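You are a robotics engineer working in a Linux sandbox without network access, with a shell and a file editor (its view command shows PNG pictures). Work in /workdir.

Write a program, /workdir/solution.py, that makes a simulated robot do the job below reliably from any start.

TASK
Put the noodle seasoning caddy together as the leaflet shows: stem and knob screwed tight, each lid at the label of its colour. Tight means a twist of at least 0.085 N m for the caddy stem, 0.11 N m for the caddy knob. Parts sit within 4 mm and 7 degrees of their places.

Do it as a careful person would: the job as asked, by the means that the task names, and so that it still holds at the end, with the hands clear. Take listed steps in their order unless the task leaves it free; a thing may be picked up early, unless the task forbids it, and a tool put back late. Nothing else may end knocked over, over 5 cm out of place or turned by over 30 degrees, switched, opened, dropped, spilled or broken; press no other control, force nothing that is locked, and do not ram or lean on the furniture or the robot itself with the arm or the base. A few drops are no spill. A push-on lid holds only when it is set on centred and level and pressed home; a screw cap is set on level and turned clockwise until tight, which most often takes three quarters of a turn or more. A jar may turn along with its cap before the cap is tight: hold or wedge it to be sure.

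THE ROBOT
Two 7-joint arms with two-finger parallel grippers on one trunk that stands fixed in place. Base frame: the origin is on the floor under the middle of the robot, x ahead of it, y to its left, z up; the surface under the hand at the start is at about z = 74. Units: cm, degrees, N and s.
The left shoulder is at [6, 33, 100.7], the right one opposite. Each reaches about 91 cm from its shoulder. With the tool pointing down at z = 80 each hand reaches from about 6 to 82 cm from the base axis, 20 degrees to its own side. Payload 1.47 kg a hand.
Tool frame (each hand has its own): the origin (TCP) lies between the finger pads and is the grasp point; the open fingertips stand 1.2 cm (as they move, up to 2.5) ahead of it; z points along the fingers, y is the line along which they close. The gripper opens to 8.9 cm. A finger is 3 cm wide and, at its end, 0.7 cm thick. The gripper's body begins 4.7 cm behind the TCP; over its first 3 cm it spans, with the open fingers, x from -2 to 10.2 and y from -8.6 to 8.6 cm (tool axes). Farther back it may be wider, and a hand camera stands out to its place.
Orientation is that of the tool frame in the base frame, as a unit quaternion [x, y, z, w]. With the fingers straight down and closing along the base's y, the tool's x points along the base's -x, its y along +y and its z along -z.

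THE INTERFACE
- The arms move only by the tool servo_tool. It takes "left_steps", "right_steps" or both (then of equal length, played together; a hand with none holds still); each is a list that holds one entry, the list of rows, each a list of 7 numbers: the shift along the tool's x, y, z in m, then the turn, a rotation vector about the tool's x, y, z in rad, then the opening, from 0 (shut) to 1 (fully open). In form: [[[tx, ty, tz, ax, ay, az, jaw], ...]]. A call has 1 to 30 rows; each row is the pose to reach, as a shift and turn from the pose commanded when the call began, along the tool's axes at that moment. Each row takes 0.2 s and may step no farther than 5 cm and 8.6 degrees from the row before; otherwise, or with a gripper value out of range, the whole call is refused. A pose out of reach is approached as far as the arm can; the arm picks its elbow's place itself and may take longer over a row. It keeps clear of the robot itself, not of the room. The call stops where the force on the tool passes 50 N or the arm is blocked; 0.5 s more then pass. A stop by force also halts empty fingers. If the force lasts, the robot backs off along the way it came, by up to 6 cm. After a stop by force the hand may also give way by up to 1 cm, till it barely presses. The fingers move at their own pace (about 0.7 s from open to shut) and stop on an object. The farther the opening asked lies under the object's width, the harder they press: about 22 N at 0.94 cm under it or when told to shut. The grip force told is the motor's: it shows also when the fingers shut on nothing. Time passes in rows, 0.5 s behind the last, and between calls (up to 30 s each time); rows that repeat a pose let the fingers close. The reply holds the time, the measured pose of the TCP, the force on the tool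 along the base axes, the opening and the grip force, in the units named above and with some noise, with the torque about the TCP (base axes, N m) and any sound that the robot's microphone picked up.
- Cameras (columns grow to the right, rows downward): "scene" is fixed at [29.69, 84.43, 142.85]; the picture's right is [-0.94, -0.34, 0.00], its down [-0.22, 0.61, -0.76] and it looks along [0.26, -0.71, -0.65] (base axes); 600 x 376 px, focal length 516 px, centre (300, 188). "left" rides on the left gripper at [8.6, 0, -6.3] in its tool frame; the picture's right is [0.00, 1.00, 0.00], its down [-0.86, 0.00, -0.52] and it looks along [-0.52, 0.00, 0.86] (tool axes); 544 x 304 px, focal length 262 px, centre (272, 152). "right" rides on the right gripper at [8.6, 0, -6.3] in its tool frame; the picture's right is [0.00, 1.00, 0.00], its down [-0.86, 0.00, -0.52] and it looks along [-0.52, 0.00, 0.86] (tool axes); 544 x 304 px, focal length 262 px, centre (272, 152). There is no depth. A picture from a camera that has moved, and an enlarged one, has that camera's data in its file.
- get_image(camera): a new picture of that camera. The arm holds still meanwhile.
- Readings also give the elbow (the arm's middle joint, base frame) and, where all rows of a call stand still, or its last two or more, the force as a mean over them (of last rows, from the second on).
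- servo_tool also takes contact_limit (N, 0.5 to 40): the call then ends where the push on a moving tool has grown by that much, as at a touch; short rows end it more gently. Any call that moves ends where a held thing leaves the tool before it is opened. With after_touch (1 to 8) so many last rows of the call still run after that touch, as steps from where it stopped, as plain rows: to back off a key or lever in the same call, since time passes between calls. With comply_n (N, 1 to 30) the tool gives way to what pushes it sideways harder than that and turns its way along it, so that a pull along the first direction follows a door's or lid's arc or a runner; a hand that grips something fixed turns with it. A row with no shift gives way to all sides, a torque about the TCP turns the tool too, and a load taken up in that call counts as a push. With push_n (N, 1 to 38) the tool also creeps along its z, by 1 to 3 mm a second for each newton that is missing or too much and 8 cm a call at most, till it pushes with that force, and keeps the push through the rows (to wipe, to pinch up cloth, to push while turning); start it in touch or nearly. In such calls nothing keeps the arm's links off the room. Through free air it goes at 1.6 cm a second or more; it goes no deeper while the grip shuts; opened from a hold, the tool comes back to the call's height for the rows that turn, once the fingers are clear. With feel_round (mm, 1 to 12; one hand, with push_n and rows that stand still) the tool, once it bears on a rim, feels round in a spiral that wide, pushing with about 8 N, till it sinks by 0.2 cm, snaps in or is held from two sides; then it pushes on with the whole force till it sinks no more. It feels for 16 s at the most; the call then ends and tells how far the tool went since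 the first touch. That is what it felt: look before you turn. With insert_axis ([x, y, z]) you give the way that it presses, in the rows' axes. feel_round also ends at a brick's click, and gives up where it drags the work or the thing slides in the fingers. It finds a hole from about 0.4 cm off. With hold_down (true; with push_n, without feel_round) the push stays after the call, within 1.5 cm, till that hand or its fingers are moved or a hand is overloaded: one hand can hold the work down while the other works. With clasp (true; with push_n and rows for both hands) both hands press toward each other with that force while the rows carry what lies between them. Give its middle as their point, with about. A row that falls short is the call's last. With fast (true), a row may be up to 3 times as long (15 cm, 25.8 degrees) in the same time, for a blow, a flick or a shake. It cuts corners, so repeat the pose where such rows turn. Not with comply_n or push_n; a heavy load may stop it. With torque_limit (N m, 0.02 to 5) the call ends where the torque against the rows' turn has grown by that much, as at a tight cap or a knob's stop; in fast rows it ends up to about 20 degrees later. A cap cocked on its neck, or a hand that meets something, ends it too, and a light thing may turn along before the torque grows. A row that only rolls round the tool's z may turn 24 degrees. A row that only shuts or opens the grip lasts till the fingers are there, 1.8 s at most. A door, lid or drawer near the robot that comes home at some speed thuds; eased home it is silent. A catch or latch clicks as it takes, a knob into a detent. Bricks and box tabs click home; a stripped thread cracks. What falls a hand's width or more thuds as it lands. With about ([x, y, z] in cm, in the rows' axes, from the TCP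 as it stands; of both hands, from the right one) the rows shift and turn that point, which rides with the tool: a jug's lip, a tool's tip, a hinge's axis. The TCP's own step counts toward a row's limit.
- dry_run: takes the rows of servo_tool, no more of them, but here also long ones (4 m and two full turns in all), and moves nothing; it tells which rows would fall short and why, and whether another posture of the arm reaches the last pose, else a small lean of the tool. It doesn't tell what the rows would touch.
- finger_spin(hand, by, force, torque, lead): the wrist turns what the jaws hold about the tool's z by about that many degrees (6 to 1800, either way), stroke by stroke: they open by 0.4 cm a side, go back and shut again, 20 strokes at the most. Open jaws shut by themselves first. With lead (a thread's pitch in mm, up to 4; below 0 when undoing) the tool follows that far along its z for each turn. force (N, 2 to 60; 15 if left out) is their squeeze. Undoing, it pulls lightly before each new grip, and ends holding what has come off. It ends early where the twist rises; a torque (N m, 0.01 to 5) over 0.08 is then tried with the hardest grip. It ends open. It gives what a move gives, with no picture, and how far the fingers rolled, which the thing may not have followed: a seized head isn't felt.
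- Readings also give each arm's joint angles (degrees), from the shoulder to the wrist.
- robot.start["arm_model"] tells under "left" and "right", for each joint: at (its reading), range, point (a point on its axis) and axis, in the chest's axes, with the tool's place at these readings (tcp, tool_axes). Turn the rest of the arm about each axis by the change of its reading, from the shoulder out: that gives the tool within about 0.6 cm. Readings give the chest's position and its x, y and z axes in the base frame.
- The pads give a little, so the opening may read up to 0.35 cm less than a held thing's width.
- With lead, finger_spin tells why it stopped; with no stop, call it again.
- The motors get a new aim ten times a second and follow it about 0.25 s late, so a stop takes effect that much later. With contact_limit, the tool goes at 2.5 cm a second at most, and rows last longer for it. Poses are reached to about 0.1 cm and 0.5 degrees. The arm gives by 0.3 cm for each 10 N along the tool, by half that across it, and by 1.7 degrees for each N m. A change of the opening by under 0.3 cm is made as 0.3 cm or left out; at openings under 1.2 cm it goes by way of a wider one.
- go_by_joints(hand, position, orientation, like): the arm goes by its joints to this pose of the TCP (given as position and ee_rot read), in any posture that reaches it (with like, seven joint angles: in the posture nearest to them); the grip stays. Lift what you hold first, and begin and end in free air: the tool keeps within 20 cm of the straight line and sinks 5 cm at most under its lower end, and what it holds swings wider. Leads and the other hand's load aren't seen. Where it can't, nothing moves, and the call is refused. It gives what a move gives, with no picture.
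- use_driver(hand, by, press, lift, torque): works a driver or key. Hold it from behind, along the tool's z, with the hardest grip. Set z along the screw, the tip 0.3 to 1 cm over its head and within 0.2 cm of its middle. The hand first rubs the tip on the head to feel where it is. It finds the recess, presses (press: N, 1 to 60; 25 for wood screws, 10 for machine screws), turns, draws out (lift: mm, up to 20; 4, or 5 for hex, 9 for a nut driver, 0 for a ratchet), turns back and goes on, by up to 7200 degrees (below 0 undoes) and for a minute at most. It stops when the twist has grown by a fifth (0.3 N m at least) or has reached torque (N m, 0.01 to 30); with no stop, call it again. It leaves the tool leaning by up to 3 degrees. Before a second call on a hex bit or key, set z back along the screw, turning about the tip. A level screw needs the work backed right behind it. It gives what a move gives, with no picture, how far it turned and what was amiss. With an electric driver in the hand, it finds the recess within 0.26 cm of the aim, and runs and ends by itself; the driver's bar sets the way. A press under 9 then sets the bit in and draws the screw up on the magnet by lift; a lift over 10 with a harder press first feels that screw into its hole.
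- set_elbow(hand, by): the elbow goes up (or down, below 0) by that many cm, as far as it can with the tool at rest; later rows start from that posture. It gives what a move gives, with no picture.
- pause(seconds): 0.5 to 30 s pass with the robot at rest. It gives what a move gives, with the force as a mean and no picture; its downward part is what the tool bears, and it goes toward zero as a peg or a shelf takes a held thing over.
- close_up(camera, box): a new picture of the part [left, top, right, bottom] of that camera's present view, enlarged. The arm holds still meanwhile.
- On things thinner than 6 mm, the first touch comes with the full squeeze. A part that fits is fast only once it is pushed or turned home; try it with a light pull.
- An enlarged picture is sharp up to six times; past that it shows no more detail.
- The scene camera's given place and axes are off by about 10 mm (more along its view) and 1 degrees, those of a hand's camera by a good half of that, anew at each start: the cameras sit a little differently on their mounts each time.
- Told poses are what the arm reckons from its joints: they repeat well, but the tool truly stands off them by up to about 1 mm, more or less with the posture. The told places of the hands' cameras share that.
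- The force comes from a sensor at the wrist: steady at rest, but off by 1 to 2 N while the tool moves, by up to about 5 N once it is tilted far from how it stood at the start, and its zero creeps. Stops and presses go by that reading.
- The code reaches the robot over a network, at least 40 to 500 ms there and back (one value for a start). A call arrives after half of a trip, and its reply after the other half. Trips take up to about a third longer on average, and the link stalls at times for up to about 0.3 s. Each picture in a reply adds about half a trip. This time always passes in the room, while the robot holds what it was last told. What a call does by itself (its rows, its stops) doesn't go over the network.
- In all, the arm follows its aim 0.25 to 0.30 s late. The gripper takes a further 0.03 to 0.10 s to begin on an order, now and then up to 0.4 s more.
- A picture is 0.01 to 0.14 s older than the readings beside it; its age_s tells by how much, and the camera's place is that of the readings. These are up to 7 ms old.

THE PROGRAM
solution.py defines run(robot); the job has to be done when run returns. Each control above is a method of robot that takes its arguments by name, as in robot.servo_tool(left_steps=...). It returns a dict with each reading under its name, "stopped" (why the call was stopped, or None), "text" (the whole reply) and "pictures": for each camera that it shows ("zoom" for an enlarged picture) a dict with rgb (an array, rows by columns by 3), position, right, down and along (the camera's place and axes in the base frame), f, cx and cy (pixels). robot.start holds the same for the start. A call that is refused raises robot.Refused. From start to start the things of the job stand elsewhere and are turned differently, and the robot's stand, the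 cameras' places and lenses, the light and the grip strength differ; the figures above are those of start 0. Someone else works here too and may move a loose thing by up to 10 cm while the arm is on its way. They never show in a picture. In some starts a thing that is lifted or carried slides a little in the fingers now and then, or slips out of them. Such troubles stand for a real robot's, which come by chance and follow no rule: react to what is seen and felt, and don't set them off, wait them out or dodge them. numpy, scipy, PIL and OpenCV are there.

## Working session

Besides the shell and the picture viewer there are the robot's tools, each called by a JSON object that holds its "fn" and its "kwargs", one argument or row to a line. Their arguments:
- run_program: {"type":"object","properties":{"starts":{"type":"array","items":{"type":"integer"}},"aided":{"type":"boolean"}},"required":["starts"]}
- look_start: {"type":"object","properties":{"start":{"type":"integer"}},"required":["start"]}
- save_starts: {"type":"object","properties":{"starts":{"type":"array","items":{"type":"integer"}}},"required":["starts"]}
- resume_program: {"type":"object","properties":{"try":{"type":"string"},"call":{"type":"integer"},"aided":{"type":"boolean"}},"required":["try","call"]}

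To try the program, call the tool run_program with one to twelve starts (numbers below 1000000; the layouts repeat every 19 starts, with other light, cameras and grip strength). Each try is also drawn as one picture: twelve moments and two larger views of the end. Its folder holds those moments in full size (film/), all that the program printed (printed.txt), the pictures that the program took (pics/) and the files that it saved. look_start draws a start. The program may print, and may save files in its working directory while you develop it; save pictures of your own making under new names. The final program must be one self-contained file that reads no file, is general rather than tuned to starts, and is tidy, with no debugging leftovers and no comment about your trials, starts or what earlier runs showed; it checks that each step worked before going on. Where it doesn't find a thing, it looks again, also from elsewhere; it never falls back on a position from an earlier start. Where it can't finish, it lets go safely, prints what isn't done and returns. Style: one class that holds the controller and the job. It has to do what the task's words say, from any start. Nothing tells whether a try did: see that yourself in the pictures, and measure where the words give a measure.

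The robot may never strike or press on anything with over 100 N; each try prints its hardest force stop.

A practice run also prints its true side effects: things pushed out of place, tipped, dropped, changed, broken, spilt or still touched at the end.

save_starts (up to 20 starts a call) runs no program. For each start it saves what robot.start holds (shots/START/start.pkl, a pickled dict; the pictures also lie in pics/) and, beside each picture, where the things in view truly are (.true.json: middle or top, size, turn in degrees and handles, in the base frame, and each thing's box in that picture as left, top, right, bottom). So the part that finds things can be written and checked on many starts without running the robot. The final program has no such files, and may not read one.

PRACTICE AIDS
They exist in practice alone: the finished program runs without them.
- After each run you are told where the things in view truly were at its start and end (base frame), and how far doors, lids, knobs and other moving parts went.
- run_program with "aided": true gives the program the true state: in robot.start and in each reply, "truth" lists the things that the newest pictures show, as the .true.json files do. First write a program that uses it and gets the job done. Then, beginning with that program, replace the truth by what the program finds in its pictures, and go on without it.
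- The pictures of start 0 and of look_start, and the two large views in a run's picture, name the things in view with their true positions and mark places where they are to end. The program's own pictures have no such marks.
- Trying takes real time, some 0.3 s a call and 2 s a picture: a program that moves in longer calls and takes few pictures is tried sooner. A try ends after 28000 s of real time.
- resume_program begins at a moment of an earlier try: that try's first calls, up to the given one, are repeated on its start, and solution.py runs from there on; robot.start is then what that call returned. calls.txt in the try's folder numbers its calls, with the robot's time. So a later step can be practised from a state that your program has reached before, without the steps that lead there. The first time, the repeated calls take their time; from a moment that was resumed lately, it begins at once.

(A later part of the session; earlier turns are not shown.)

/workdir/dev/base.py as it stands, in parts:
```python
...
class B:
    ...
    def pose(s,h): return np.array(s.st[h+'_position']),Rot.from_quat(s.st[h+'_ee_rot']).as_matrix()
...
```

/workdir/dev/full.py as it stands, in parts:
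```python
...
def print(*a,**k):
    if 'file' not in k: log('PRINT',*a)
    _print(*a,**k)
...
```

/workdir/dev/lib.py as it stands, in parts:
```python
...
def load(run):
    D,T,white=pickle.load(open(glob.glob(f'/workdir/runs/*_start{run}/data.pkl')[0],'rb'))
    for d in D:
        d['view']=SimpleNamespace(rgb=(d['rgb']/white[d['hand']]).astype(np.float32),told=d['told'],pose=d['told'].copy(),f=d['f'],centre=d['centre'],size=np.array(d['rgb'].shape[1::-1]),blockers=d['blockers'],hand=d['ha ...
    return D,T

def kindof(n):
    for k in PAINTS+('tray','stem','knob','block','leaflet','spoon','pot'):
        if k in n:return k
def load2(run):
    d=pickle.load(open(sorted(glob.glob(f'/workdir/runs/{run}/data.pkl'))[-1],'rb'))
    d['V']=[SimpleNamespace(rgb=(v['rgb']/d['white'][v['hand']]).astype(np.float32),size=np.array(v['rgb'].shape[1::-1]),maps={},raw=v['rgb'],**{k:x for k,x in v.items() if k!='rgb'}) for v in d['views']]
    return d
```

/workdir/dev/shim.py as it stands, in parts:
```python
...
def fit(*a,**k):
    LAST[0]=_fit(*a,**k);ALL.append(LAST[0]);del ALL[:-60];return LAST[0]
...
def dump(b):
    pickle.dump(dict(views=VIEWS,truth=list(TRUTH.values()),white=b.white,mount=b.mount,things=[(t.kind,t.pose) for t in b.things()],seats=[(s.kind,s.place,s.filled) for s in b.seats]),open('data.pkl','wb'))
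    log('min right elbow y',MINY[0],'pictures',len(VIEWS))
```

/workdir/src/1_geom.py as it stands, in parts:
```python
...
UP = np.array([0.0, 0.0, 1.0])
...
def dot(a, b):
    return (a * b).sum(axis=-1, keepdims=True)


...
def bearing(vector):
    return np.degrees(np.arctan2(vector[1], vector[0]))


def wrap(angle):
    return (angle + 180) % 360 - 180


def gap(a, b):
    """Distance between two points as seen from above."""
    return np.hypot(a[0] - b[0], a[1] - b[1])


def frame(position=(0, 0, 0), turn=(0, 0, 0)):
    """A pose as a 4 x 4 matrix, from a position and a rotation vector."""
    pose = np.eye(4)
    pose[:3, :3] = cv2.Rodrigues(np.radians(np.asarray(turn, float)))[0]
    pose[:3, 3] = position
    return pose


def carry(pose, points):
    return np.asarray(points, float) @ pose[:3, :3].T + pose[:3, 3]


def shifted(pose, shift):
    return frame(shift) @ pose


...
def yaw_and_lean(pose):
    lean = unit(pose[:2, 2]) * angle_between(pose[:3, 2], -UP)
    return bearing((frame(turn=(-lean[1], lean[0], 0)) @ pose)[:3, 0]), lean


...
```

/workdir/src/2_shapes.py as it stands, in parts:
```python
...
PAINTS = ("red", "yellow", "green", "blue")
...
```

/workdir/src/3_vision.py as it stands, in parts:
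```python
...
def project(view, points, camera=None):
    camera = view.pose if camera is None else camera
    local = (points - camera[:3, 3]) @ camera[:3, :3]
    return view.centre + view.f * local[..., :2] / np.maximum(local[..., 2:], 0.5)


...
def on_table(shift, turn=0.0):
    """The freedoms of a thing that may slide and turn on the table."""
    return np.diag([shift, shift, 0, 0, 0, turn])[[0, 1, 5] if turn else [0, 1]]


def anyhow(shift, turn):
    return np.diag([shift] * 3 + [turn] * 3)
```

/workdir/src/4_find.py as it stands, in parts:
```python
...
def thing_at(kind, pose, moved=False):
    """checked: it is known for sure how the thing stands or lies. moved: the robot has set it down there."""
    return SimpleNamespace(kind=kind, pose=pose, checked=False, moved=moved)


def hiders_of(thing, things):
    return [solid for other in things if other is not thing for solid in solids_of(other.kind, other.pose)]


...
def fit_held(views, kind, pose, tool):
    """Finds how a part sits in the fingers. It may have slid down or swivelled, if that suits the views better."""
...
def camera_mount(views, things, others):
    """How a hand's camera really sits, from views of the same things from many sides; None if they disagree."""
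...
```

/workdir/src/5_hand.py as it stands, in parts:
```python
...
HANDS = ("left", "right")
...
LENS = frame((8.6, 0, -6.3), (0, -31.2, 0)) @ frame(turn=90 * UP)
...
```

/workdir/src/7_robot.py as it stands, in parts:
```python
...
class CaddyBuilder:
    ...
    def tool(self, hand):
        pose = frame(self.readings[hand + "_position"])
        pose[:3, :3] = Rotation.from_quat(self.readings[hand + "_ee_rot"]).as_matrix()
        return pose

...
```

View /workdir/runs/024_start38/film.png

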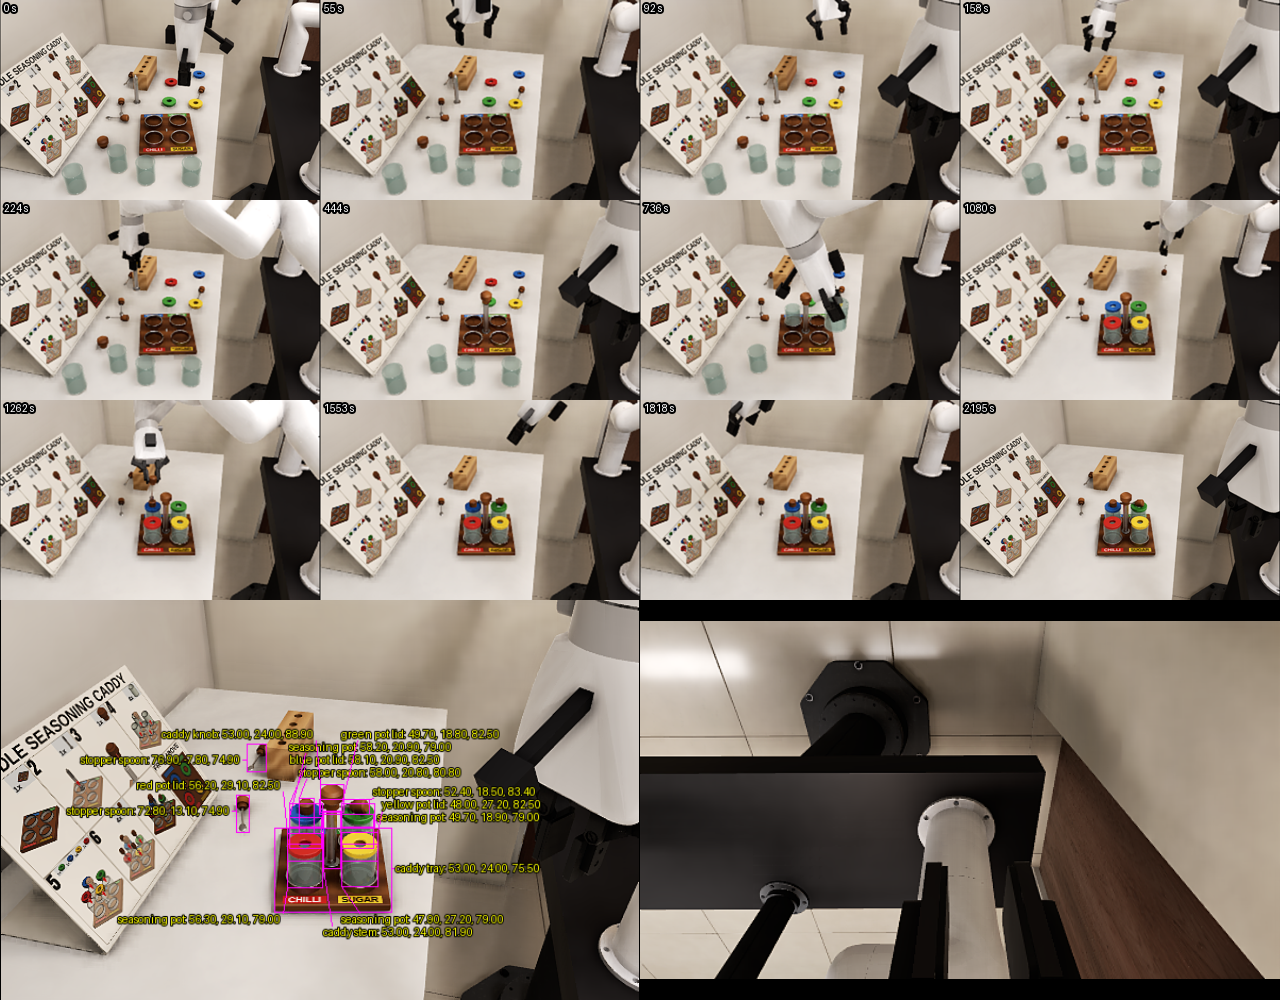

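```bash
cd /workdir && head -117 runs/024_start38/log.txt | grep -E "mount|refit|tray|load|recog" | cut -c1-170 | sed 's/np.float64//g; s/array//g' | head -70; cat dev/sv2.py; grep -h " mount " runs/02[1-4]*/log.txt | head -40
```

```text
[31]   tray [0, 7] True 0.36 (([53.11, 22.58]), (15.3), ([ 0.31, -1.12,  0.  ]))
[31] recognise [0, 7] missing [] tray(53,23) leaflet(82,28) block(70,-11) red(58,-10) yellow(45,4) green(56,5) blue(47,-20) pot(72,49) pot(56,42) pot(64,39) pot(43,39) kn
[61] mount left [-0.27  0.04 -0.74] [-1.18 -1.3   2.81]
[116] mount right [-0.67 -0.51  0.75] [-0.14  0.36  0.2 ]
[116]   tray [0, 7] True 0.63 (([52.8, 23.8]), (14.2), ([-0. ,  0.1,  0. ]))
[116] recognise [0, 7] missing [] tray(53,24) leaflet(81,28) block(70,-11) red(58,-9) yellow(45,5) green(56,6) blue(46,-19) pot(64,41) pot(42,41) pot(72,50) pot(54,44) kn
[214]   refit stem [31] True 0.71 [68.09  7.03 74.  ] err [-0.21 -0.37 -0.05]
[230]   load 33 0.69 d [-0.18  0.08  0.17] tilt 0.0 w 1.57 err [-0.02 -0.22 -0.12]
[230]   tray [34] True 0.97 (([52.8 , 23.64]), (12.3), ([-0.  , -0.06,  0.  ]))
[275]   tray [35, 42] True 0.64 (([52.86, 23.93]), (13.5), ([-0.04,  0.03,  0.  ]))
[275] recognise [35, 42] missing [] tray(53,24) leaflet(81,28) block(70,-11) red(58,-9) yellow(45,5) green(56,6) blue(46,-19) pot(64,41) pot(72,50) pot(42,41) pot(54,44) 
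[409]   refit knob [44] True 0.95 [71.54 33.28 74.  ] err [-0.06 -0.32  0.  ]
[425]   load 45 0.95 d [-0.07  0.07  0.09] tilt 0.0 w 3.55 err [ 0.03 -0.05  0.04]
[425]   tray [46] True 0.98 (([52.81, 23.89]), (11.0), ([ 0.01, -0.11,  0.  ]))
[425]   refit stem [47] True 0.68 [52.82 23.92 75.6 ] err [ 0.02 -0.08 -0.05]
[469]   tray [48, 55] True 0.64 (([52.94, 24.1 ]), (12.5), ([-0.06,  0.1 ,  0.  ]))
[469] recognise [48, 55] missing [] tray(53,24) leaflet(81,28) block(70,-11) red(58,-9) yellow(45,5) green(56,6) blue(46,-19) pot(64,41) pot(72,50) pot(42,41) pot(54,44) 
[640]   refit pot [57] True 0.51 [54.99 42.67 74.  ] err [ 0.29 -0.43  0.  ]
[660]   load 58 0.71 d [-0.65  0.07  0.57] tilt 2.1 w 5.38 err [-0.69 -0.01 -0.22]
[660]   tray [59] True 0.64 (([52.94, 23.67]), (10.4), ([-0.06, -0.33,  0.  ]))
[696]   load 60 0.63 d [ 0.3   0.08 -0.16] tilt 0.0 w 5.38 err [-0.37 -0.17 -0.18]
[696]   tray [61] True 0.69 (([53.08, 23.73]), (10.5), ([ 0.08, -0.27,  0.  ]))
[724]   refit pot [63] True 0.53 [42.64 40.41 74.  ] err [ 0.24 -0.39  0.  ]
[743]   load 64 0.67 d [-0.2   0.17  0.14] tilt 0.0 w 5.38 err [ 0.14 -0.15 -0.06]
[743]   tray [65] True 0.79 (([53.05, 23.82]), (10.8), ([ 0.05, -0.18,  0.  ]))
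[761]   refit pot [67] True 0.53 [64.1 40.4 74. ] err [ 0.4 -0.4  0. ]
[787]   load 68 0.70 d [-0.17  0.19  0.17] tilt 0.0 w 5.31 err [-0.37 -0.09 -0.05]
[787]   tray [69] True 0.67 (([52.79, 23.84]), (10.7), ([-0.31, -0.16,  0.  ]))
[809]   refit pot [71] True 0.50 [72.4  49.56 74.  ] err [-0.1  -0.54  0.  ]
[833]   load 72 0.58 d [-0.26  0.05  0.17] tilt 0.0 w 5.38 err [-0.04 -0.01 -0.07]
[833]   tray [73] True 0.78 (([52.96, 23.81]), (10.7), ([-0.04, -0.19,  0.  ]))
[857]   refit blue [75] True 0.91 [ 46.05 -18.88  74.  ] err [-0.35 -0.18  0.  ]
[878]   load 76 0.96 d [0.03 0.15 0.04] tilt 0.0 w 5.47 err [-0.07 -0.2  -0.  ]
[878]   tray [77] True 0.97 (([52.92, 23.94]), (10.2), ([-0.08, -0.06,  0.  ]))
[894]   refit red [79] True 0.98 [57.34 -9.38 74.  ] err [-0.26 -0.28  0.  ]
[913]   load 80 0.92 d [0.01 0.05 0.03] tilt 0.0 w 5.38 err [ 0.02 -0.12  0.04]
[913]   tray [81] True 0.99 (([52.73, 23.91]), (10.2), ([-0.27, -0.09,  0.  ]))
[934]   refit green [83] True 0.97 [55.28  5.48 74.  ] err [-0.22 -0.32  0.  ]
[954]   load 84 0.97 d [0.   0.08 0.01] tilt 0.0 w 5.44 err [-0.24 -0.1   0.03]
[954]   tray [85] True 0.96 (([52.9 , 23.77]), (10.2), ([-0.1 , -0.23,  0.  ]))
[974]   refit yellow [87] True 1.00 [45.08  4.86 74.  ] err [-0.12 -0.04  0.  ]
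[994]   load 88 0.73 d [-0.    0.08 -0.03] tilt 0.0 w 5.41 err [-0.19 -0.16  0.07]
[994]   tray [89] True 0.98 (([52.71, 23.62]), (10.1), ([-0.29, -0.38,  0.  ]))
import sys;sys.path.insert(0,'dev')
from lib import *
ims=[];D={}
for a in sys.argv[2:]:
    r,i=a.split(':');d=D.get(r) or D.setdefault(r,load2(r))
    v=d['V'][int(i)];items=list(v.things)+([(v.load[0],v.tool@v.load[1])] if v.load else [])
    items=[(k,p) for k,p in items if in_picture(v,project(v,p[:3,3]),-100) and (p[:3,3]-v.pose[:3,3])@v.pose[:3,2]>3]
    im=draw(v,items if sys.argv[1]=='1' else [],im=v.raw[...,::-1].copy());im=cv2.resize(im,(544,304),interpolation=cv2.INTER_AREA)
    cv2.putText(im,a,(4,16),0,.5,(0,0,255),1);ims.append(im)
grid(ims,min(len(ims),2 if len(ims)<5 else 3))
[68] mount left [-0.43 -0.01 -0.01] [0.06 0.4  0.48]
[107] mount right [ 0.28 -0.18  0.22] [ 0.17  0.19 -0.56]
[65] mount left [-0.27 -0.2  -0.55] [ 0.04  0.33 -0.05]
[104] mount right [ 0.46 -0.15  0.85] [-0.57 -0.61  0.52]
[68] mount left [-0.63  0.3  -0.79] [ 0.52  0.22 -1.25]
[110] mount right [-0.39  0.03  0.65] [0.14 0.46 0.58]
[72] mount left [-0.02  0.67  0.17] [ 0.09 -0.01  0.68]
[116] mount right [0.55 0.22 0.06] [-0.5   0.18 -0.24]
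[62] mount left [-0.43 -0.05 -0.66] [ 0.49 -0.79  0.07]
[98] mount right [-0.2   0.16 -0.23] [ 0.42 -0.66  0.84]
[67] mount left [-0.06  0.06 -0.48] [ 0.08  0.39 -0.22]
[108] mount right [ 0.4  -0.44 -0.39] [ 0.66  0.37 -0.15]
[62] mount left [ 0.2   0.02 -0.43] [-0.76 -0.19 -0.31]
[101] mount right [-0.8   0.2  -1.29] [ 0.31  0.31 -0.34]
[68] mount left [-0.15 -0.56  0.28] [ 0.2  -0.25  0.69]
[112] mount right [0.34 0.94 0.02] [-0.04  0.32 -0.01]
[65] mount left [-0.68  0.25 -0.34] [-0.12  0.49  0.64]
[101] mount right [ 0.37  0.61 -0.49] [ 0.11 -0.78  0.71]
[60] mount left [-0.01  0.48 -0.38] [ 0.32 -0.43 -0.32]
[99] mount right [ 0.39  0.55 -1.05] [0.41 0.48 0.07]
[64] mount left [-0.48 -0.1  -0.7 ] [ 0.39 -0.68  0.07]
[101] mount right [-0.21  0.22 -0.19] [ 0.52 -0.59  0.53]
[71] mount left [-0.01  0.03 -0.46] [ 0.04  0.27 -0.06]
[113] mount right [ 0.33 -0.33 -0.34] [0.84 0.38 0.43]
[64] mount left [-0.69  0.26 -0.38] [-0.13  0.52  0.66]
[100] mount right [ 0.4   0.6  -0.48] [ 0.14 -0.79  0.52]
[61] mount left [-0.27  0.04 -0.74] [-1.18 -1.3   2.81]
[116] mount right [-0.67 -0.51  0.75] [-0.14  0.36  0.2 ]
[68] mount left [ 0.2   0.   -0.89] [-0.46  0.11 -0.16]
[128] mount right [ 0.1  -0.27  1.21] [-0.71 -0.03 -0.48]
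[73] mount left [ 0.39 -0.35 -1.12] [-0.01  0.43  0.05]
[140] mount right [ 0.33 -0.49  0.11] [ 0.02 -0.23  0.58]
```

```bash
cd /workdir && cat > dev/t39.py <<'EOF'
import sys;sys.path.insert(0,'dev')
from lib import *
d=load2('024_start38')
for i,v in enumerate(d['V'][8:24],8):
    y,l=yaw_and_lean(v.tool);print(i,v.hand,v.zoom,v.clock,v.tool[:3,3],round(y),l.round(),round(v.f))
EOF
python dev/t39.py; python dev/sv2.py 1 024_start38:8 024_start38:9 024_start38:10 024_start38:11 024_start38:12 024_start38:13 024_start38:14
```

```text
8 left True 39.4 [47.7  23.75 98.32] -12 [21. -5.] 454
9 left True 43.8 [ 52.45  17.96 101.69] 72 [ 5. 20.] 501
10 left True 47.1 [50.8  25.07 98.86] 133 [-0.  0.] 456
11 left True 50.8 [ 57.47  27.26 106.3 ] 47 [0. 0.] 571
12 left True 54.6 [ 57.77  18.24 106.27] -42 [ 0. -0.] 570
13 left True 57.8 [54.44 27.32 98.6 ] -98 [ -4. -19.] 456
14 left True 61.1 [ 48.97  20.82 101.74] -157 [ 0. -0.] 501
15 right True 85.4 [41.09  0.41 98.44] 43 [16. 15.] 456
16 right True 91.8 [ 48.69   1.15 101.63] 129 [-14.  14.] 499
17 right True 96.7 [41.86  3.73 98.84] -172 [ 0. -0.] 456
18 right True 102.0 [ 43.67  10.44 106.17] 103 [0. 0.] 569
19 right True 106.9 [ 51.44   5.77 106.25] 14 [-0.  0.] 570
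20 right True 111.4 [42.05  7.95 98.68] -42 [ 14. -15.] 459
21 right True 116.3 [ 44.26  -0.2  101.65] -102 [-0. -0.] 499
22 right True 129.0 [45.52 -1.96 93.76] 30 [-0.  0.] 605
23 right True 135.2 [42.91 -1.93 93.71] 150 [0. 0.] 605
```

View /workdir/v/a.png

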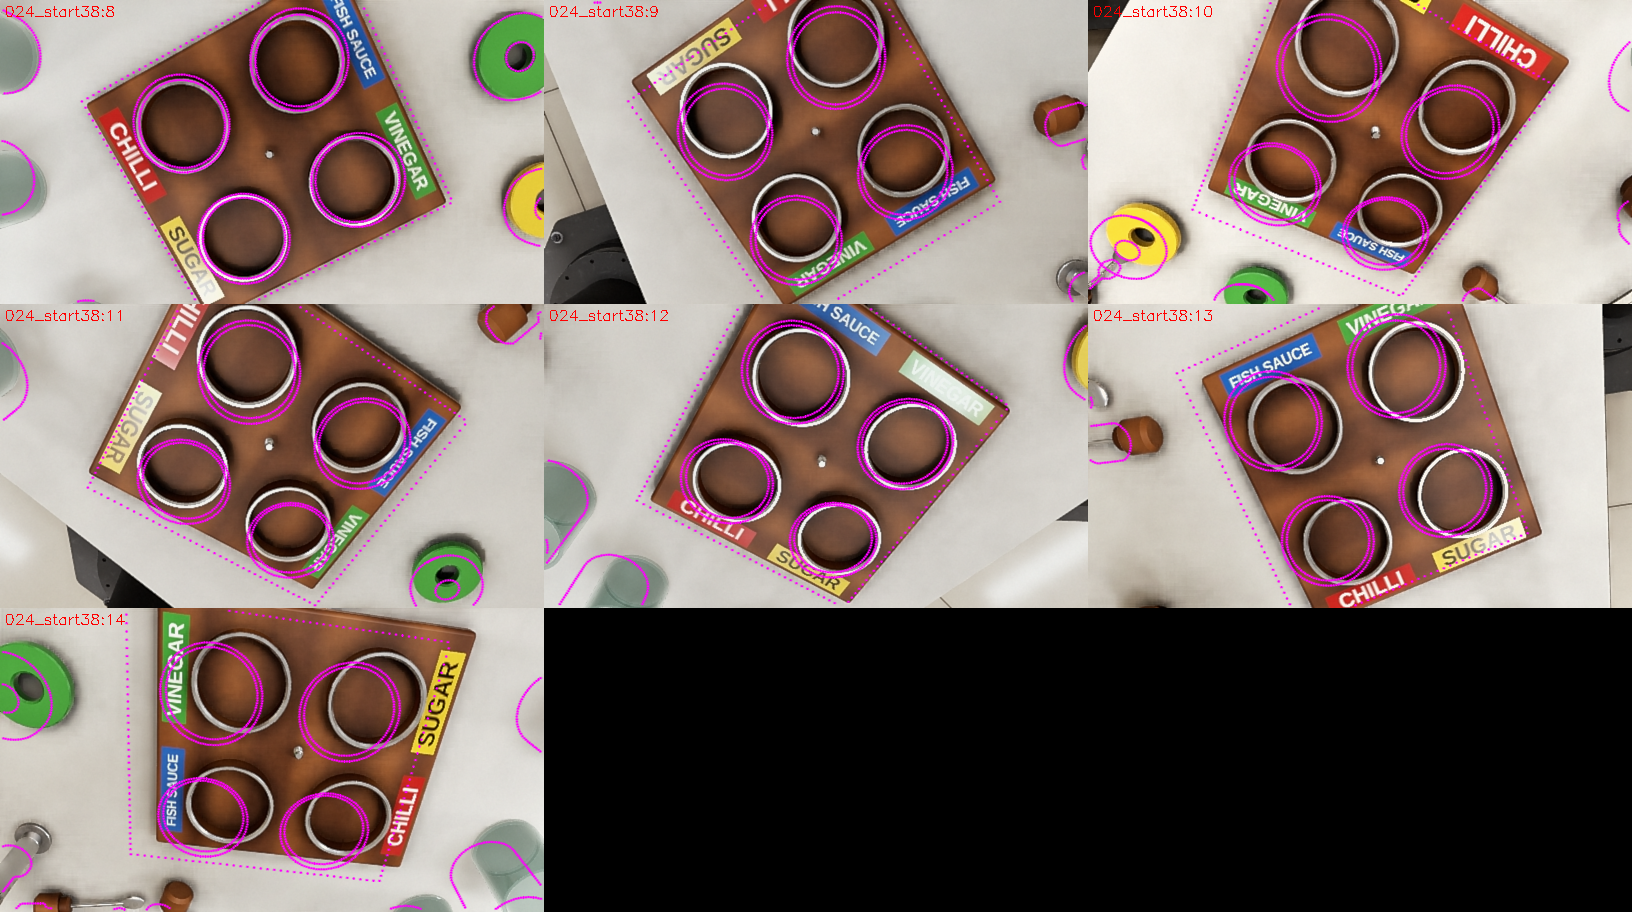

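```bash
cd /workdir && cat > dev/t39.py <<'EOF'
import sys;sys.path.insert(0,'dev')
from lib import *
_ls=least_squares;R=[]
def least_squares(f,x,**k):
    r=_ls(f,x,**k)
    if len(x)>=10:R.append(r);print('   x',r.x,'n',len(r.fun),'p50/90',np.percentile(abs(r.fun),[50,90]),'cost',round(r.cost,1),r.nfev,r.status)
    return r
def cal(run,hand,d=None):
    d=d or load2(run)
    V=[v for v in d['V'][:30] if v.zoom and v.hand==hand and np.allclose(v.pose,v.told)]
    things=[thing_at(*t) for t in V[0].things]
    marks=[t for t in things if t.kind in (PAINTS if hand=='right' else ['tray'])]
    target=min(marks,key=lambda t:gap(t.pose[:,3],(46,-5)));marks=[t for t in marks if gap(t.pose[:,3],target.pose[:,3])<14]
    print(run,hand,len(V),len(marks),bearing(marks[0].pose[:,0]))
    m=camera_mount(V,marks,things)
    return m,V,marks,things
if __name__=='__main__':
    for r in sys.argv[1:]:
        for h in HANDS:cal(r,h)
EOF
python dev/t39.py 024_start38 024_start50 024_start44
```

```text
024_start38 left 7 1 15.253524458186245
024_start38 right 7 2 0.0
024_start50 left 7 1 86.73798083617073
024_start50 right 7 2 0.0
024_start44 left 7 1 90.44469820676429
024_start44 right 7 2 0.0
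```

```bash
cd /workdir && sed -i 's/^def cal(/import lib;lib.least_squares=least_squares\ndef cal(/' dev/t39.py && python dev/t39.py 024_start38 024_start50 024_start44
```

```text
024_start38 left 7 1 15.253524458186245
   x [-0.27  0.04 -0.74 -1.18 -1.3   2.79  0.02 -0.47  0.96 -3.03] n 6794 p50/90 [0.43 1.11] cost 639.1 17 2
   x [-0.27  0.04 -0.74 -1.18 -1.31  2.81  0.02 -0.47  0.96 -3.06] n 6792 p50/90 [0.43 1.11] cost 639.5 16 2
024_start38 right 7 2 0.0
   x [-0.67 -0.51  0.74 -0.15  0.36  0.19  0.03  0.05  0.52 -0.43 -0.2   0.68 -0.24] n 1729 p50/90 [0.26 0.9 ] cost 107.1 11 2
   x [-0.67 -0.51  0.75 -0.14  0.36  0.2   0.03  0.05  0.52 -0.33 -0.2   0.67 -0.13] n 1729 p50/90 [0.25 0.91] cost 105.3 11 2
024_start50 left 7 1 86.73798083617073
   x [ 0.39 -0.35 -1.12 -0.01  0.43  0.04 -0.01  0.3  -0.8   0.04] n 6712 p50/90 [0.29 0.91] cost 436.0 11 2
   x [ 0.39 -0.35 -1.12 -0.02  0.43  0.05 -0.01  0.3  -0.8   0.03] n 6724 p50/90 [0.29 0.92] cost 439.1 11 2
024_start50 right 7 2 0.0
   x [ 0.32 -0.48  0.1   0.04 -0.21  0.49  0.03  0.83  0.04 -0.5   0.7  -0.05 -0.2 ] n 1548 p50/90 [0.27 0.92] cost 97.8 13 2
   x [ 0.33 -0.5   0.1   0.01 -0.23  0.58  0.04  0.85  0.04  0.13  0.7  -0.05  0.1 ] n 1553 p50/90 [0.28 0.93] cost 102.8 13 2
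024_start44 left 7 1 90.44469820676429
   x [ 0.2   0.   -0.89 -0.46  0.11 -0.16 -0.06 -0.34 -0.48  0.23] n 6811 p50/90 [0.27 0.83] cost 396.7 14 2
   x [ 0.2   0.   -0.89 -0.46  0.11 -0.16 -0.06 -0.34 -0.48  0.23] n 6818 p50/90 [0.27 0.84] cost 398.5 14 2
024_start44 right 7 2 0.0
   x [ 0.1  -0.26  1.22 -0.69 -0.03 -0.46  0.06 -0.18 -0.62  0.45 -0.14 -0.36 -0.17] n 1553 p50/90 [0.29 0.89] cost 102.7 17 2
   x [ 0.1  -0.27  1.21 -0.71 -0.03 -0.48  0.06 -0.18 -0.62  0.24 -0.14 -0.36  0.08] n 1559 p50/90 [0.29 0.89] cost 102.5 17 2
```

```bash
cd /workdir && cat > dev/t40.py <<'EOF'
import sys;sys.path.insert(0,'dev')
from t39 import *
for run in sys.argv[1:]:
    m,V,marks,things=cal(run,'left')
    t=[t for t in V[0].truth if 'tray' in t['name']][0];T=frame((*t['centre'][:2],74),t['yaw']*UP);print(t['centre'],t['yaw'])
    for v in V:
        v.pose=v.told@m
        p=shifted(marks[0].pose,T[:3,3]-marks[0].pose[:3,3])
        for s in (1,.3):p=fit([v],'tray',p,on_table(s*.5,3*s),hiders_of(marks[0],things)).pose
        for _ in range(2):f=fit([v],'tray',p,anyhow(.3,1.5),hiders_of(marks[0],things));p=f.pose
        if abs(wrap(bearing(p[:,0])-bearing(T[:,0])))>90:T=T@frame(turn=180*UP)
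        mm=np.linalg.inv(v.told)@T@np.linalg.inv(p)@v.pose
        print('  ',f'{f.support:.2f}',mm[:3,3],Rotation.from_matrix(mm[:3,:3]).as_rotvec(degrees=True))
EOF
python dev/t40.py 024_start38 024_start50 024_start44
```

```text
024_start38 left 7 1 15.253524458186245
   x [-0.27  0.04 -0.74 -1.18 -1.3   2.79  0.02 -0.47  0.96 -3.03] n 6794 p50/90 [0.43 1.11] cost 639.1 17 2
   x [-0.27  0.04 -0.74 -1.18 -1.31  2.81  0.02 -0.47  0.96 -3.06] n 6792 p50/90 [0.43 1.11] cost 639.5 16 2
[52.8, 23.7, 75.5] -165.0
   0.98 [-0.69  0.1  -0.79] [-0.79 -0.47  0.2 ]
   0.98 [-0.68  0.16 -0.79] [-0.7   0.06  0.32]
   0.98 [-0.74  0.21 -0.65] [-0.92  0.26  0.49]
   0.99 [-0.82  0.2  -0.81] [-0.58 -0.05  0.28]
   0.99 [-0.8   0.22 -0.74] [-0.96 -0.48 -0.01]
   0.99 [-0.64  0.01 -0.63] [-1.62 -0.48  0.12]
   0.99 [-0.78  0.17 -0.58] [-1.38  0.1   0.41]
024_start50 left 7 1 86.73798083617073
   x [ 0.39 -0.35 -1.12 -0.01  0.43  0.04 -0.01  0.3  -0.8   0.04] n 6712 p50/90 [0.29 0.91] cost 436.0 11 2
   x [ 0.39 -0.35 -1.12 -0.02  0.43  0.05 -0.01  0.3  -0.8   0.03] n 6724 p50/90 [0.29 0.92] cost 439.1 11 2
[56.7, 26.2, 75.5] -93.0
   0.96 [ 0.45 -0.37 -1.11] [-0.08  0.37 -0.2 ]
   0.96 [ 0.37 -0.21 -1.15] [ 0.18  0.46 -0.17]
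   0.98 [ 0.38 -0.21 -1.08] [ 0.29  0.46 -0.18]
   0.98 [ 0.44 -0.37 -1.15] [-0.05  0.4  -0.21]
   0.90 [ 0.4  -0.46 -1.13] [-0.19  0.46 -0.18]
   0.95 [ 0.35 -0.34 -1.15] [ 0.03  0.57 -0.18]
   0.98 [ 0.3  -0.21 -1.09] [ 0.23  0.62 -0.12]
024_start44 left 7 1 90.44469820676429
   x [ 0.2   0.   -0.89 -0.46  0.11 -0.16 -0.06 -0.34 -0.48  0.23] n 6811 p50/90 [0.27 0.83] cost 396.7 14 2
   x [ 0.2   0.   -0.89 -0.46  0.11 -0.16 -0.06 -0.34 -0.48  0.23] n 6818 p50/90 [0.27 0.84] cost 398.5 14 2
[57.2, 8.3, 75.5] -89.0
   0.97 [ 0.24 -0.11 -0.98] [-0.62 -0.03 -0.53]
   0.98 [ 0.24  0.11 -0.96] [-0.19  0.14 -0.48]
   0.98 [ 0.22  0.18 -0.91] [-0.15  0.26 -0.43]
   0.96 [ 0.08  0.04 -0.98] [-0.36  0.28 -0.4 ]
   0.98 [ 0.05  0.07 -0.96] [-0.45  0.28 -0.45]
   0.98 [ 0.16  0.05 -0.94] [-0.52  0.17 -0.48]
   0.99 [ 0.03  0.2  -0.89] [-0.28  0.43 -0.35]
```

```bash
cd /workdir && cat > dev/t41.py <<'EOF'
import sys;sys.path.insert(0,'dev')
import t39
from t39 import *
def ls(f,x,**k):
    if len(x)<10:return t39._ls(f,x,**k)
    r0=t39._ls(f,x,**k)
    r1=t39._ls(f,x);r2=t39._ls(f,r1.x,**k)
    for n,r in (('old',r0),('lin',r1),('grad',r2)):print('   ',n,r.x[:10],np.percentile(abs(r.fun),[50,90]),round(r.cost,1),r.nfev,r.status,f'{r.optimality:.2g}')
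    return r2
lib.least_squares=ls
for r in sys.argv[1:]:
    for h in HANDS:cal(r,h)
EOF
python dev/t41.py 024_start38 024_start50
```

```text
024_start38 left 7 1 15.253524458186245
    old [-0.27  0.04 -0.74 -1.18 -1.3   2.79  0.02 -0.47  0.96 -3.03] [0.43 1.11] 639.1 17 2 0.059
    lin [-0.32  0.08 -0.71 -1.11 -1.19  2.59 -0.   -0.47  0.97 -2.81] [0.46 1.09] 1480.3 7 2 0.0058
    grad [-0.27  0.04 -0.74 -1.18 -1.3   2.79  0.02 -0.47  0.96 -3.03] [0.43 1.11] 639.1 8 2 0.18
    old [-0.27  0.04 -0.74 -1.18 -1.3   2.81  0.02 -0.47  0.96 -3.06] [0.43 1.11] 639.4 16 2 0.17
    lin [-0.32  0.07 -0.71 -1.12 -1.19  2.61 -0.   -0.47  0.97 -2.83] [0.46 1.09] 1485.0 7 2 0.0067
    grad [-0.27  0.04 -0.74 -1.18 -1.3   2.81  0.02 -0.47  0.96 -3.06] [0.43 1.11] 639.4 8 2 0.17
024_start38 right 7 2 0.0
    old [-0.67 -0.51  0.74 -0.15  0.36  0.19  0.03  0.05  0.52 -0.43] [0.26 0.9 ] 107.1 11 2 0.0022
    lin [-0.66 -0.47  0.7  -0.1   0.37  0.08  0.02  0.05  0.53 -0.29] [0.29 0.83] 235.6 11 2 0.0005
    grad [-0.67 -0.51  0.74 -0.15  0.36  0.19  0.03  0.05  0.52 -0.43] [0.26 0.9 ] 107.1 7 2 0.0014
    old [-0.67 -0.51  0.75 -0.15  0.36  0.21  0.03  0.05  0.52 -0.35] [0.25 0.91] 104.7 10 2 0.007
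    lin [-0.66 -0.47  0.7  -0.1   0.37  0.09  0.03  0.05  0.53 -0.14] [0.29 0.83] 232.5 12 2 0.00052
    grad [-0.67 -0.51  0.75 -0.15  0.36  0.21  0.03  0.05  0.52 -0.35] [0.25 0.91] 104.7 8 2 0.00079
024_start50 left 7 1 86.73798083617073
    old [ 0.39 -0.35 -1.12 -0.01  0.43  0.04 -0.01  0.3  -0.8   0.04] [0.29 0.91] 436.0 11 2 0.0042
    lin [ 0.37 -0.37 -1.11 -0.04  0.49 -0.07 -0.    0.3  -0.79  0.16] [0.3  0.91] 920.9 9 2 0.0012
    grad [ 0.39 -0.35 -1.12 -0.01  0.43  0.04 -0.01  0.3  -0.8   0.04] [0.29 0.91] 436.0 5 2 0.0082
    old [ 0.39 -0.35 -1.12 -0.02  0.43  0.05 -0.01  0.3  -0.8   0.03] [0.29 0.92] 439.7 11 2 0.0044
    lin [ 0.37 -0.37 -1.11 -0.04  0.48 -0.06 -0.    0.29 -0.79  0.15] [0.3  0.91] 933.7 10 2 0.00084
    grad [ 0.39 -0.35 -1.12 -0.02  0.43  0.05 -0.01  0.3  -0.8   0.03] [0.29 0.92] 439.7 5 2 0.01
024_start50 right 7 2 0.0
    old [ 0.32 -0.48  0.1   0.04 -0.21  0.49  0.03  0.83  0.04 -0.5 ] [0.27 0.92] 97.8 13 2 0.001
    lin [ 0.31 -0.45  0.08  0.09 -0.15  0.28  0.02  0.78  0.05 -0.25] [0.29 0.87] 207.1 10 2 0.00064
    grad [ 0.32 -0.48  0.1   0.04 -0.21  0.49  0.03  0.83  0.04 -0.5 ] [0.27 0.92] 97.8 5 2 0.0044
    old [ 0.33 -0.49  0.11  0.02 -0.23  0.58  0.04  0.85  0.04  0.12] [0.28 0.93] 103.3 13 2 0.0016
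    lin [ 0.32 -0.47  0.1   0.06 -0.19  0.38  0.02  0.81  0.04  0.19] [0.31 0.9 ] 219.6 9 2 0.00042
    grad [ 0.33 -0.49  0.11  0.02 -0.23  0.58  0.04  0.85  0.04  0.12] [0.28 0.93] 103.3 7 2 0.00076
```

```bash
cd /workdir && ls -d runs/*/data.pkl | tr '\n' ' ' | sed 's/runs\///g; s/\/data.pkl//g'; cat > dev/t42.py <<'EOF'
import sys,os,time;sys.path.insert(0,'dev')
from lib import *
# cache the calibration matches of all recorded runs
def gather(run):
    d=load2(run);out={}
    for hand in HANDS:
        V=[v for v in d['V'][:30] if v.zoom and v.hand==hand and np.allclose(v.pose,v.told)][:7]
        if len(V)<6:continue
        things=[thing_at(*t) for t in V[0].things]
        marks=[t for t in things if t.kind in (PAINTS if hand=='right' else ['tray'])]
        target=min(marks,key=lambda t:gap(t.pose[:,3],(46,-5)));marks=[t for t in marks if gap(t.pose[:,3],target.pose[:,3])<14]
        M=[]
        for n,v in enumerate(V):
            v.pose=v.told@d['mount'][hand]
            for i,t in enumerate(marks):
                h=hiders_of(t,things);r=fit([v],t.kind,t.pose,on_table(.7,2*(t.kind=='tray')),h);f=fit([v],t.kind,r.pose,anyhow(.3,1),h)
                if f.support>.5:M+=[(n,i,*m[1:]) for m in f.matches]
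        # close looks at loose lids and knob, for checking
        C=[];start=d['V'].index(V[-1]) if False else 0
        for v in d['V'][22:]:
            if v.hand!=hand or not v.zoom or not v.truth:continue
            if v.load:
                if v.load[0] in PAINTS or v.load[0]=='knob':
                    p=v.tool@v.load[1]
                    if np.linalg.norm(project(v,carry(p,(0,0,1)))-v.size/2)<60:
                        f=fit_held([v],v.load[0],p,v.tool)
                        if f.support>.7:C.append(('held',v.load[0],f.pose,v.tool,SimpleNamespace(told=v.told,f=v.f,centre=v.centre),f.matches[0][1:] if len(f.matches)==1 else [np.vstack(x) for x in zip(*[m[1:] for m in f.matches])]))
                continue
            for k,p in v.things:
                if (k in PAINTS or k=='knob') and p[2,3]<74.5 and p[2,2]>.9 and np.linalg.norm(project(v,carry(p,(0,0,1)))-v.size/2)<60:
                    T=[np.array(t['centre']) for t in v.truth if kindof(t['name'])==k]
                    f=fit([v],k,p,on_table(.4))
                    if T and f.support>.7:C.append(('loose',k,frame((*T[0][:2],74)),f.pose,SimpleNamespace(told=v.told,f=v.f,centre=v.centre),[np.vstack(x) for x in zip(*[m[1:] for m in f.matches])]))
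        tray=[t for v in V for t in v.truth or [] if 'tray' in t['name']]
        out[hand]=dict(V=[SimpleNamespace(told=v.told,f=v.f,centre=v.centre) for v in V],marks=marks,M=M,C=C,mount=d['mount'][hand],tray=tray[:1])
    return out
R={}
for f in sorted(glob.glob('runs/*/data.pkl')):
    r=f.split('/')[1]
    if int(r[:3])<int(sys.argv[1]):continue
    try:R[r]=gather(r)
    except Exception as e:print(r,repr(e))
pickle.dump(R,open('dev/cal.pkl','wb'));print(len(R))
EOF
time timeout 570 python dev/t42.py 18
```

```text
010_start1 011_start12 011_start16 011_start17 011_start3 011_start5 011_start6 012_start0 012_start2 013_start0 013_start2 014_start0 014_start2 014_start4 014_start7 015_start0 015_start12 015_start2 015_start3 015_start4 015_start7 016_start1 016_start10 016_start15 016_start17 016_start5 016_start6 016_start8 016_start9 017_start10 017_start11 017_start13 017_start14 017_start17 017_start5 017_start8 017_start9 019_start14 019_start16 019_start17 019_start18 019_start3 019_start5 021_start21 021_start24 021_start25 021_start27 021_start28 021_start29 021_start30 021_start32 021_start33 021_start35 023_start28 023_start29 023_start33 024_start38 024_start44 024_start50 22
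real	1m39.727s
user	2m40.676s
sys	0m4.355s
```

```bash
cd /workdir && cat > dev/t43.py <<'EOF'
import sys,os,time;sys.path.insert(0,'dev')
from lib import *
R=pickle.load(open('dev/cal.pkl','rb'))
def solve(c,sc=.3,si=.12,st=.04,eff=30,prior=.55):
    V,marks,M=c['V'],c['marks'],c['M'];M=[(n,i,p[::2],no[::2],s[::2]) for n,i,p,no,s in M if len(p)]
    count=Counter()
    for n,i,p,*_ in M:count[n]+=len(p)
    sig=np.r_[[prior]*6,.03,sc,sc,np.tile([3,3,5],len(marks)),np.tile([st]*3+[si]*3,len(V))]
    def un(x):
        x=x*sig;return frame(x[:3],x[3:6]),x[6],x[7:9],x[9:9+3*len(marks)].reshape(-1,3),x[9+3*len(marks):].reshape(-1,6)
    def misses(x):
        mount,z,tilt,moves,errs=un(x)
        poses=[shifted(t.pose,(a,b,z))@frame(turn=c*UP) for t,(a,b,c) in zip(marks,moves)]
        cams=[]
        for v,e in zip(V,errs):
            tool=v.told@np.linalg.inv(LENS);cams.append(frame(tool[:3,3]+e[:3],e[3:]+np.r_[tilt,0])@frame(-tool[:3,3])@v.told@mount)
        return np.concatenate([x]+[dot(project(V[n],carry(poses[i],p),cams[n])-s,no)[:,0]/(.4*np.sqrt(count[n]/eff)) for n,i,p,no,s in M])
    r=least_squares(misses,np.zeros(len(sig)),method='lm');return un(r.x),r
def score(c,mount):
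    L,H=[],[]
    for what,k,a,b,v,(p,no,s) in c['C']:
        cam=v.told@mount
        if what=='loose':
            r=least_squares(lambda x:dot(project(v,carry(shifted(b,(*x,0)),p),cam)-s,no)[:,0],[0,0],method='lm');L.append(b[:2,3]+r.x-a[:2,3])
        else:
            r=least_squares(lambda x:np.r_[x,dot(project(v,carry(shifted(a,x),p),cam)-s,no)[:,0]],[0,0,0],method='lm');H.append(carry(np.linalg.inv(b),carry(a,(0,0,1.1))+r.x)[1])
    return np.array(L).reshape(-1,2),np.array(H)
rv=lambda m:np.r_[m[:3,3],Rotation.from_matrix(m[:3,:3]).as_rotvec(degrees=True)]
if __name__=='__main__':
  for kw in [None,{},dict(si=.06,st=.03),dict(si=.2,st=.06),dict(sc=.001)]:
    LL={h:[] for h in HANDS};HH={h:[] for h in HANDS};YY=[];t0=time.time();mx=[]
    for run,d in R.items():
        for h,c in d.items():
            if kw is None:m=c['mount']
            else:
                (m,z,tilt,moves,errs),r=solve(c,**kw);mx.append(abs(r.x[-6*len(c['V']):]).max())
                if h=='left' and c['tray']:YY.append((bearing(c['marks'][0].pose[:,0])+moves[0,2]-c['tray'][0]['yaw']+90)%180-90)
            L,H=score(c,m);LL[h]+=list(np.linalg.norm(L,axis=1));HH[h]+=list(H)
            if run=='024_start38' or kw=={}:print(run,h,rv(m),*(() if kw is None else (tilt,round(mx[-1],1))),np.linalg.norm(L,axis=1),H) if run=='024_start38' or h=='left' else 0
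    rms=lambda a:round(float(np.sqrt(np.mean(np.square(a)))),3) if len(a) else None
    print('==',kw,{h:(len(LL[h]),rms(LL[h]),round(max(LL[h]),2),rms(HH[h])) for h in HANDS},'yaw',rms(YY),'max nuisance',np.round(np.sort(mx)[-3:],1),round(time.time()-t0),flush=True)
EOF
OMP_NUM_THREADS=1 timeout 570 python dev/t43.py | cut -c1-200
```

```text
024_start38 left [-0.27  0.04 -0.74 -1.18 -1.3   2.81] [0.33 0.38 0.39 0.38 0.13] [0.09 0.11 0.08 0.12 0.06]
024_start38 right [-0.67 -0.51  0.75 -0.14  0.36  0.2 ] [] []
== None {'left': (95, 0.115, np.float64(0.39), 0.047), 'right': (20, 0.156, np.float64(0.27), 0.107)} yaw None max nuisance [] 0
019_start14 left [ 0.24  0.14  1.48 -0.34 -0.47 -0.04] [0.15 0.09] 0.9 [0.13 0.06 0.1  0.15] [ 0.   -0.    0.06  0.02]
019_start16 left [-0.19 -0.04  0.14  0.15 -0.07 -0.65] [ 0.08 -0.04] 0.5 [] []
019_start17 left [ 0.26 -0.07  0.82  0.07 -0.56 -0.23] [ 0.08 -0.02] 0.5 [0.05 0.14 0.06 0.02 0.07 0.03 0.11 0.02] [0.01 0.01 0.  ]
019_start18 left [-0.55  0.18  0.98 -0.23 -0.18 -0.02] [0.09 0.05] 0.8 [0.02 0.06 0.09] [0.06 0.05 0.01]
019_start3 left [-0.28  0.22 -0.81  0.59 -1.09 -0.3 ] [0.07 0.16] 0.8 [0.02 0.16 0.1 ] [ 0.02 -0.02 -0.01]
019_start5 left [-0.65 -0.31 -0.14 -0.45  0.55  0.07] [-0.  0.] 0.7 [] []
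021_start21 left [-0.43  0.04 -0.06  0.1   0.42  0.38] [0.1 0.2] 0.6 [0.11 0.12 0.1  0.07] [-0.   -0.01 -0.   -0.01]
021_start24 left [-0.19 -0.21 -0.56  0.02  0.14  0.41] [-0.05  0.08] 0.9 [0.07 0.11 0.05 0.04] [-0.01 -0.02 -0.   -0.06]
021_start25 left [-0.43  0.22 -0.77  0.43 -0.25 -0.37] [-0.02 -0.04] 0.5 [0.09 0.04 0.04 0.07] [ 0.04  0.02 -0.03 -0.02]
021_start27 left [-0.11  0.69  0.11  0.09  0.21  0.19] [ 0.02 -0.03] 0.9 [0.04 0.07 0.03 0.06 0.04 0.11 0.05 0.05] [0.03 0.01 0.03 0.05 0.05]
021_start28 left [-0.54 -0.05 -0.67  0.47 -0.57 -0.1 ] [0.14 0.04] 0.5 [0.05 0.06 0.05 0.12 0.05 0.12] [0.06 0.02 0.06]
021_start29 left [ 0.02 -0.03 -0.43 -0.03  0.24 -0.02] [ 0.06 -0.02] 0.6 [0.07 0.07 0.03 0.09] [ 0.04  0.02 -0.01]
021_start30 left [ 0.25  0.04 -0.42 -0.73 -0.31 -0.07] [-0.07 -0.03] 0.6 [0.04 0.01 0.04 0.08 0.03] [ 0.01  0.01 -0.02  0.01  0.04]
021_start32 left [-0.23 -0.49  0.29  0.32 -0.05  0.19] [ 0.04 -0.02] 0.8 [0.04 0.05 0.08 0.02] [ 0.07  0.01 -0.04  0.05]
021_start33 left [-0.66  0.26 -0.39 -0.13  0.47  0.56] [-0.02 -0.11] 0.4 [0.05 0.03 0.01 0.14 0.02 0.06 0.05] [-0.02  0.07 -0.01  0.04]
021_start35 left [-0.03  0.48 -0.33  0.37 -0.41 -0.29] [-0.09 -0.15] 0.7 [0.01 0.11 0.06 0.08] [ 0.04  0.02 -0.01  0.02]
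023_start28 left [-0.58 -0.06 -0.68  0.46 -0.48 -0.22] [0.15 0.04] 0.7 [0.08 0.03 0.07 0.13] [0.07 0.04 0.   0.  ]
023_start29 left [ 0.   -0.03 -0.42 -0.03  0.25 -0.04] [ 0.05 -0.01] 0.7 [0.06 0.03 0.05 0.08] [-0.02 -0.01  0.    0.  ]
023_start33 left [-0.67  0.25 -0.4  -0.16  0.49  0.55] [-0.01 -0.08] 0.5 [0.06 0.06 0.04 0.05] [-0.    0.    0.04  0.  ]
024_start38 left [-0.67  0.16 -0.69 -1.   -0.26  0.54] [ 0.34 -0.25] 1.0 [0.23 0.28 0.27 0.27 0.2 ] [0.02 0.04 0.01 0.05 0.01]
024_start38 right [-0.64 -0.46  0.71 -0.07  0.31  0.15] [0.05 0.02] 0.8 [] []
024_start44 left [ 0.22  0.09 -0.93 -0.35  0.04  0.03] [0.12 0.08] 0.6 [0.07 0.04 0.06 0.06 0.04 0.09] [ 0.03 -0.02 -0.02]
024_start50 left [ 0.41 -0.3  -1.11  0.07  0.41 -0.  ] [0.05 0.16] 0.7 [0.1  0.1  0.09 0.08] [ 0.02  0.03  0.   -0.  ]
== {} {'left': (95, 0.093, np.float64(0.28), 0.031), 'right': (20, 0.147, np.float64(0.27), 0.102)} yaw 0.334 max nuisance [1.5 1.8 2. ] 26
024_start38 left [-0.65  0.15 -0.69 -1.02 -0.31  0.59] [ 0.36 -0.25] 1.1 [0.24 0.29 0.28 0.28 0.19] [0.03 0.05 0.02 0.06 0.02]
024_start38 right [-0.67 -0.47  0.71 -0.1   0.37  0.12] [0.07 0.02] 0.8 [] []
== {'si': 0.06, 'st': 0.03} {'left': (95, 0.094, np.float64(0.29), 0.032), 'right': (20, 0.145, np.float64(0.27), 0.096)} yaw 0.337 max nuisance [1.6 1.7 1.8] 28
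024_start38 left [-0.69  0.16 -0.7  -0.99 -0.22  0.49] [ 0.32 -0.25] 0.8 [0.22 0.28 0.27 0.27 0.2 ] [ 0.01  0.04  0.01  0.04 -0.  ]
024_start38 right [-0.6  -0.43  0.71 -0.02  0.25  0.15] [0.06 0.04] 0.7 [] []
== {'si': 0.2, 'st': 0.06} {'left': (95, 0.093, np.float64(0.28), 0.03), 'right': (20, 0.152, np.float64(0.3), 0.112)} yaw 0.334 max nuisance [1.6 1.7 1.9] 28
024_start38 left [-0.63  0.17 -0.7  -0.98 -0.39  0.8 ] [ 0. -0.] 1.6 [0.24 0.29 0.28 0.28 0.2 ] [0.03 0.05 0.02 0.05 0.01]
024_start38 right [-0.64 -0.46  0.71 -0.07  0.31  0.13] [0. 0.] 0.8 [] []
== {'sc': 0.001} {'left': (95, 0.094, np.float64(0.29), 0.031), 'right': (20, 0.148, np.float64(0.27), 0.102)} yaw 0.352 max nuisance [1.6 1.8 1.9] 29
```

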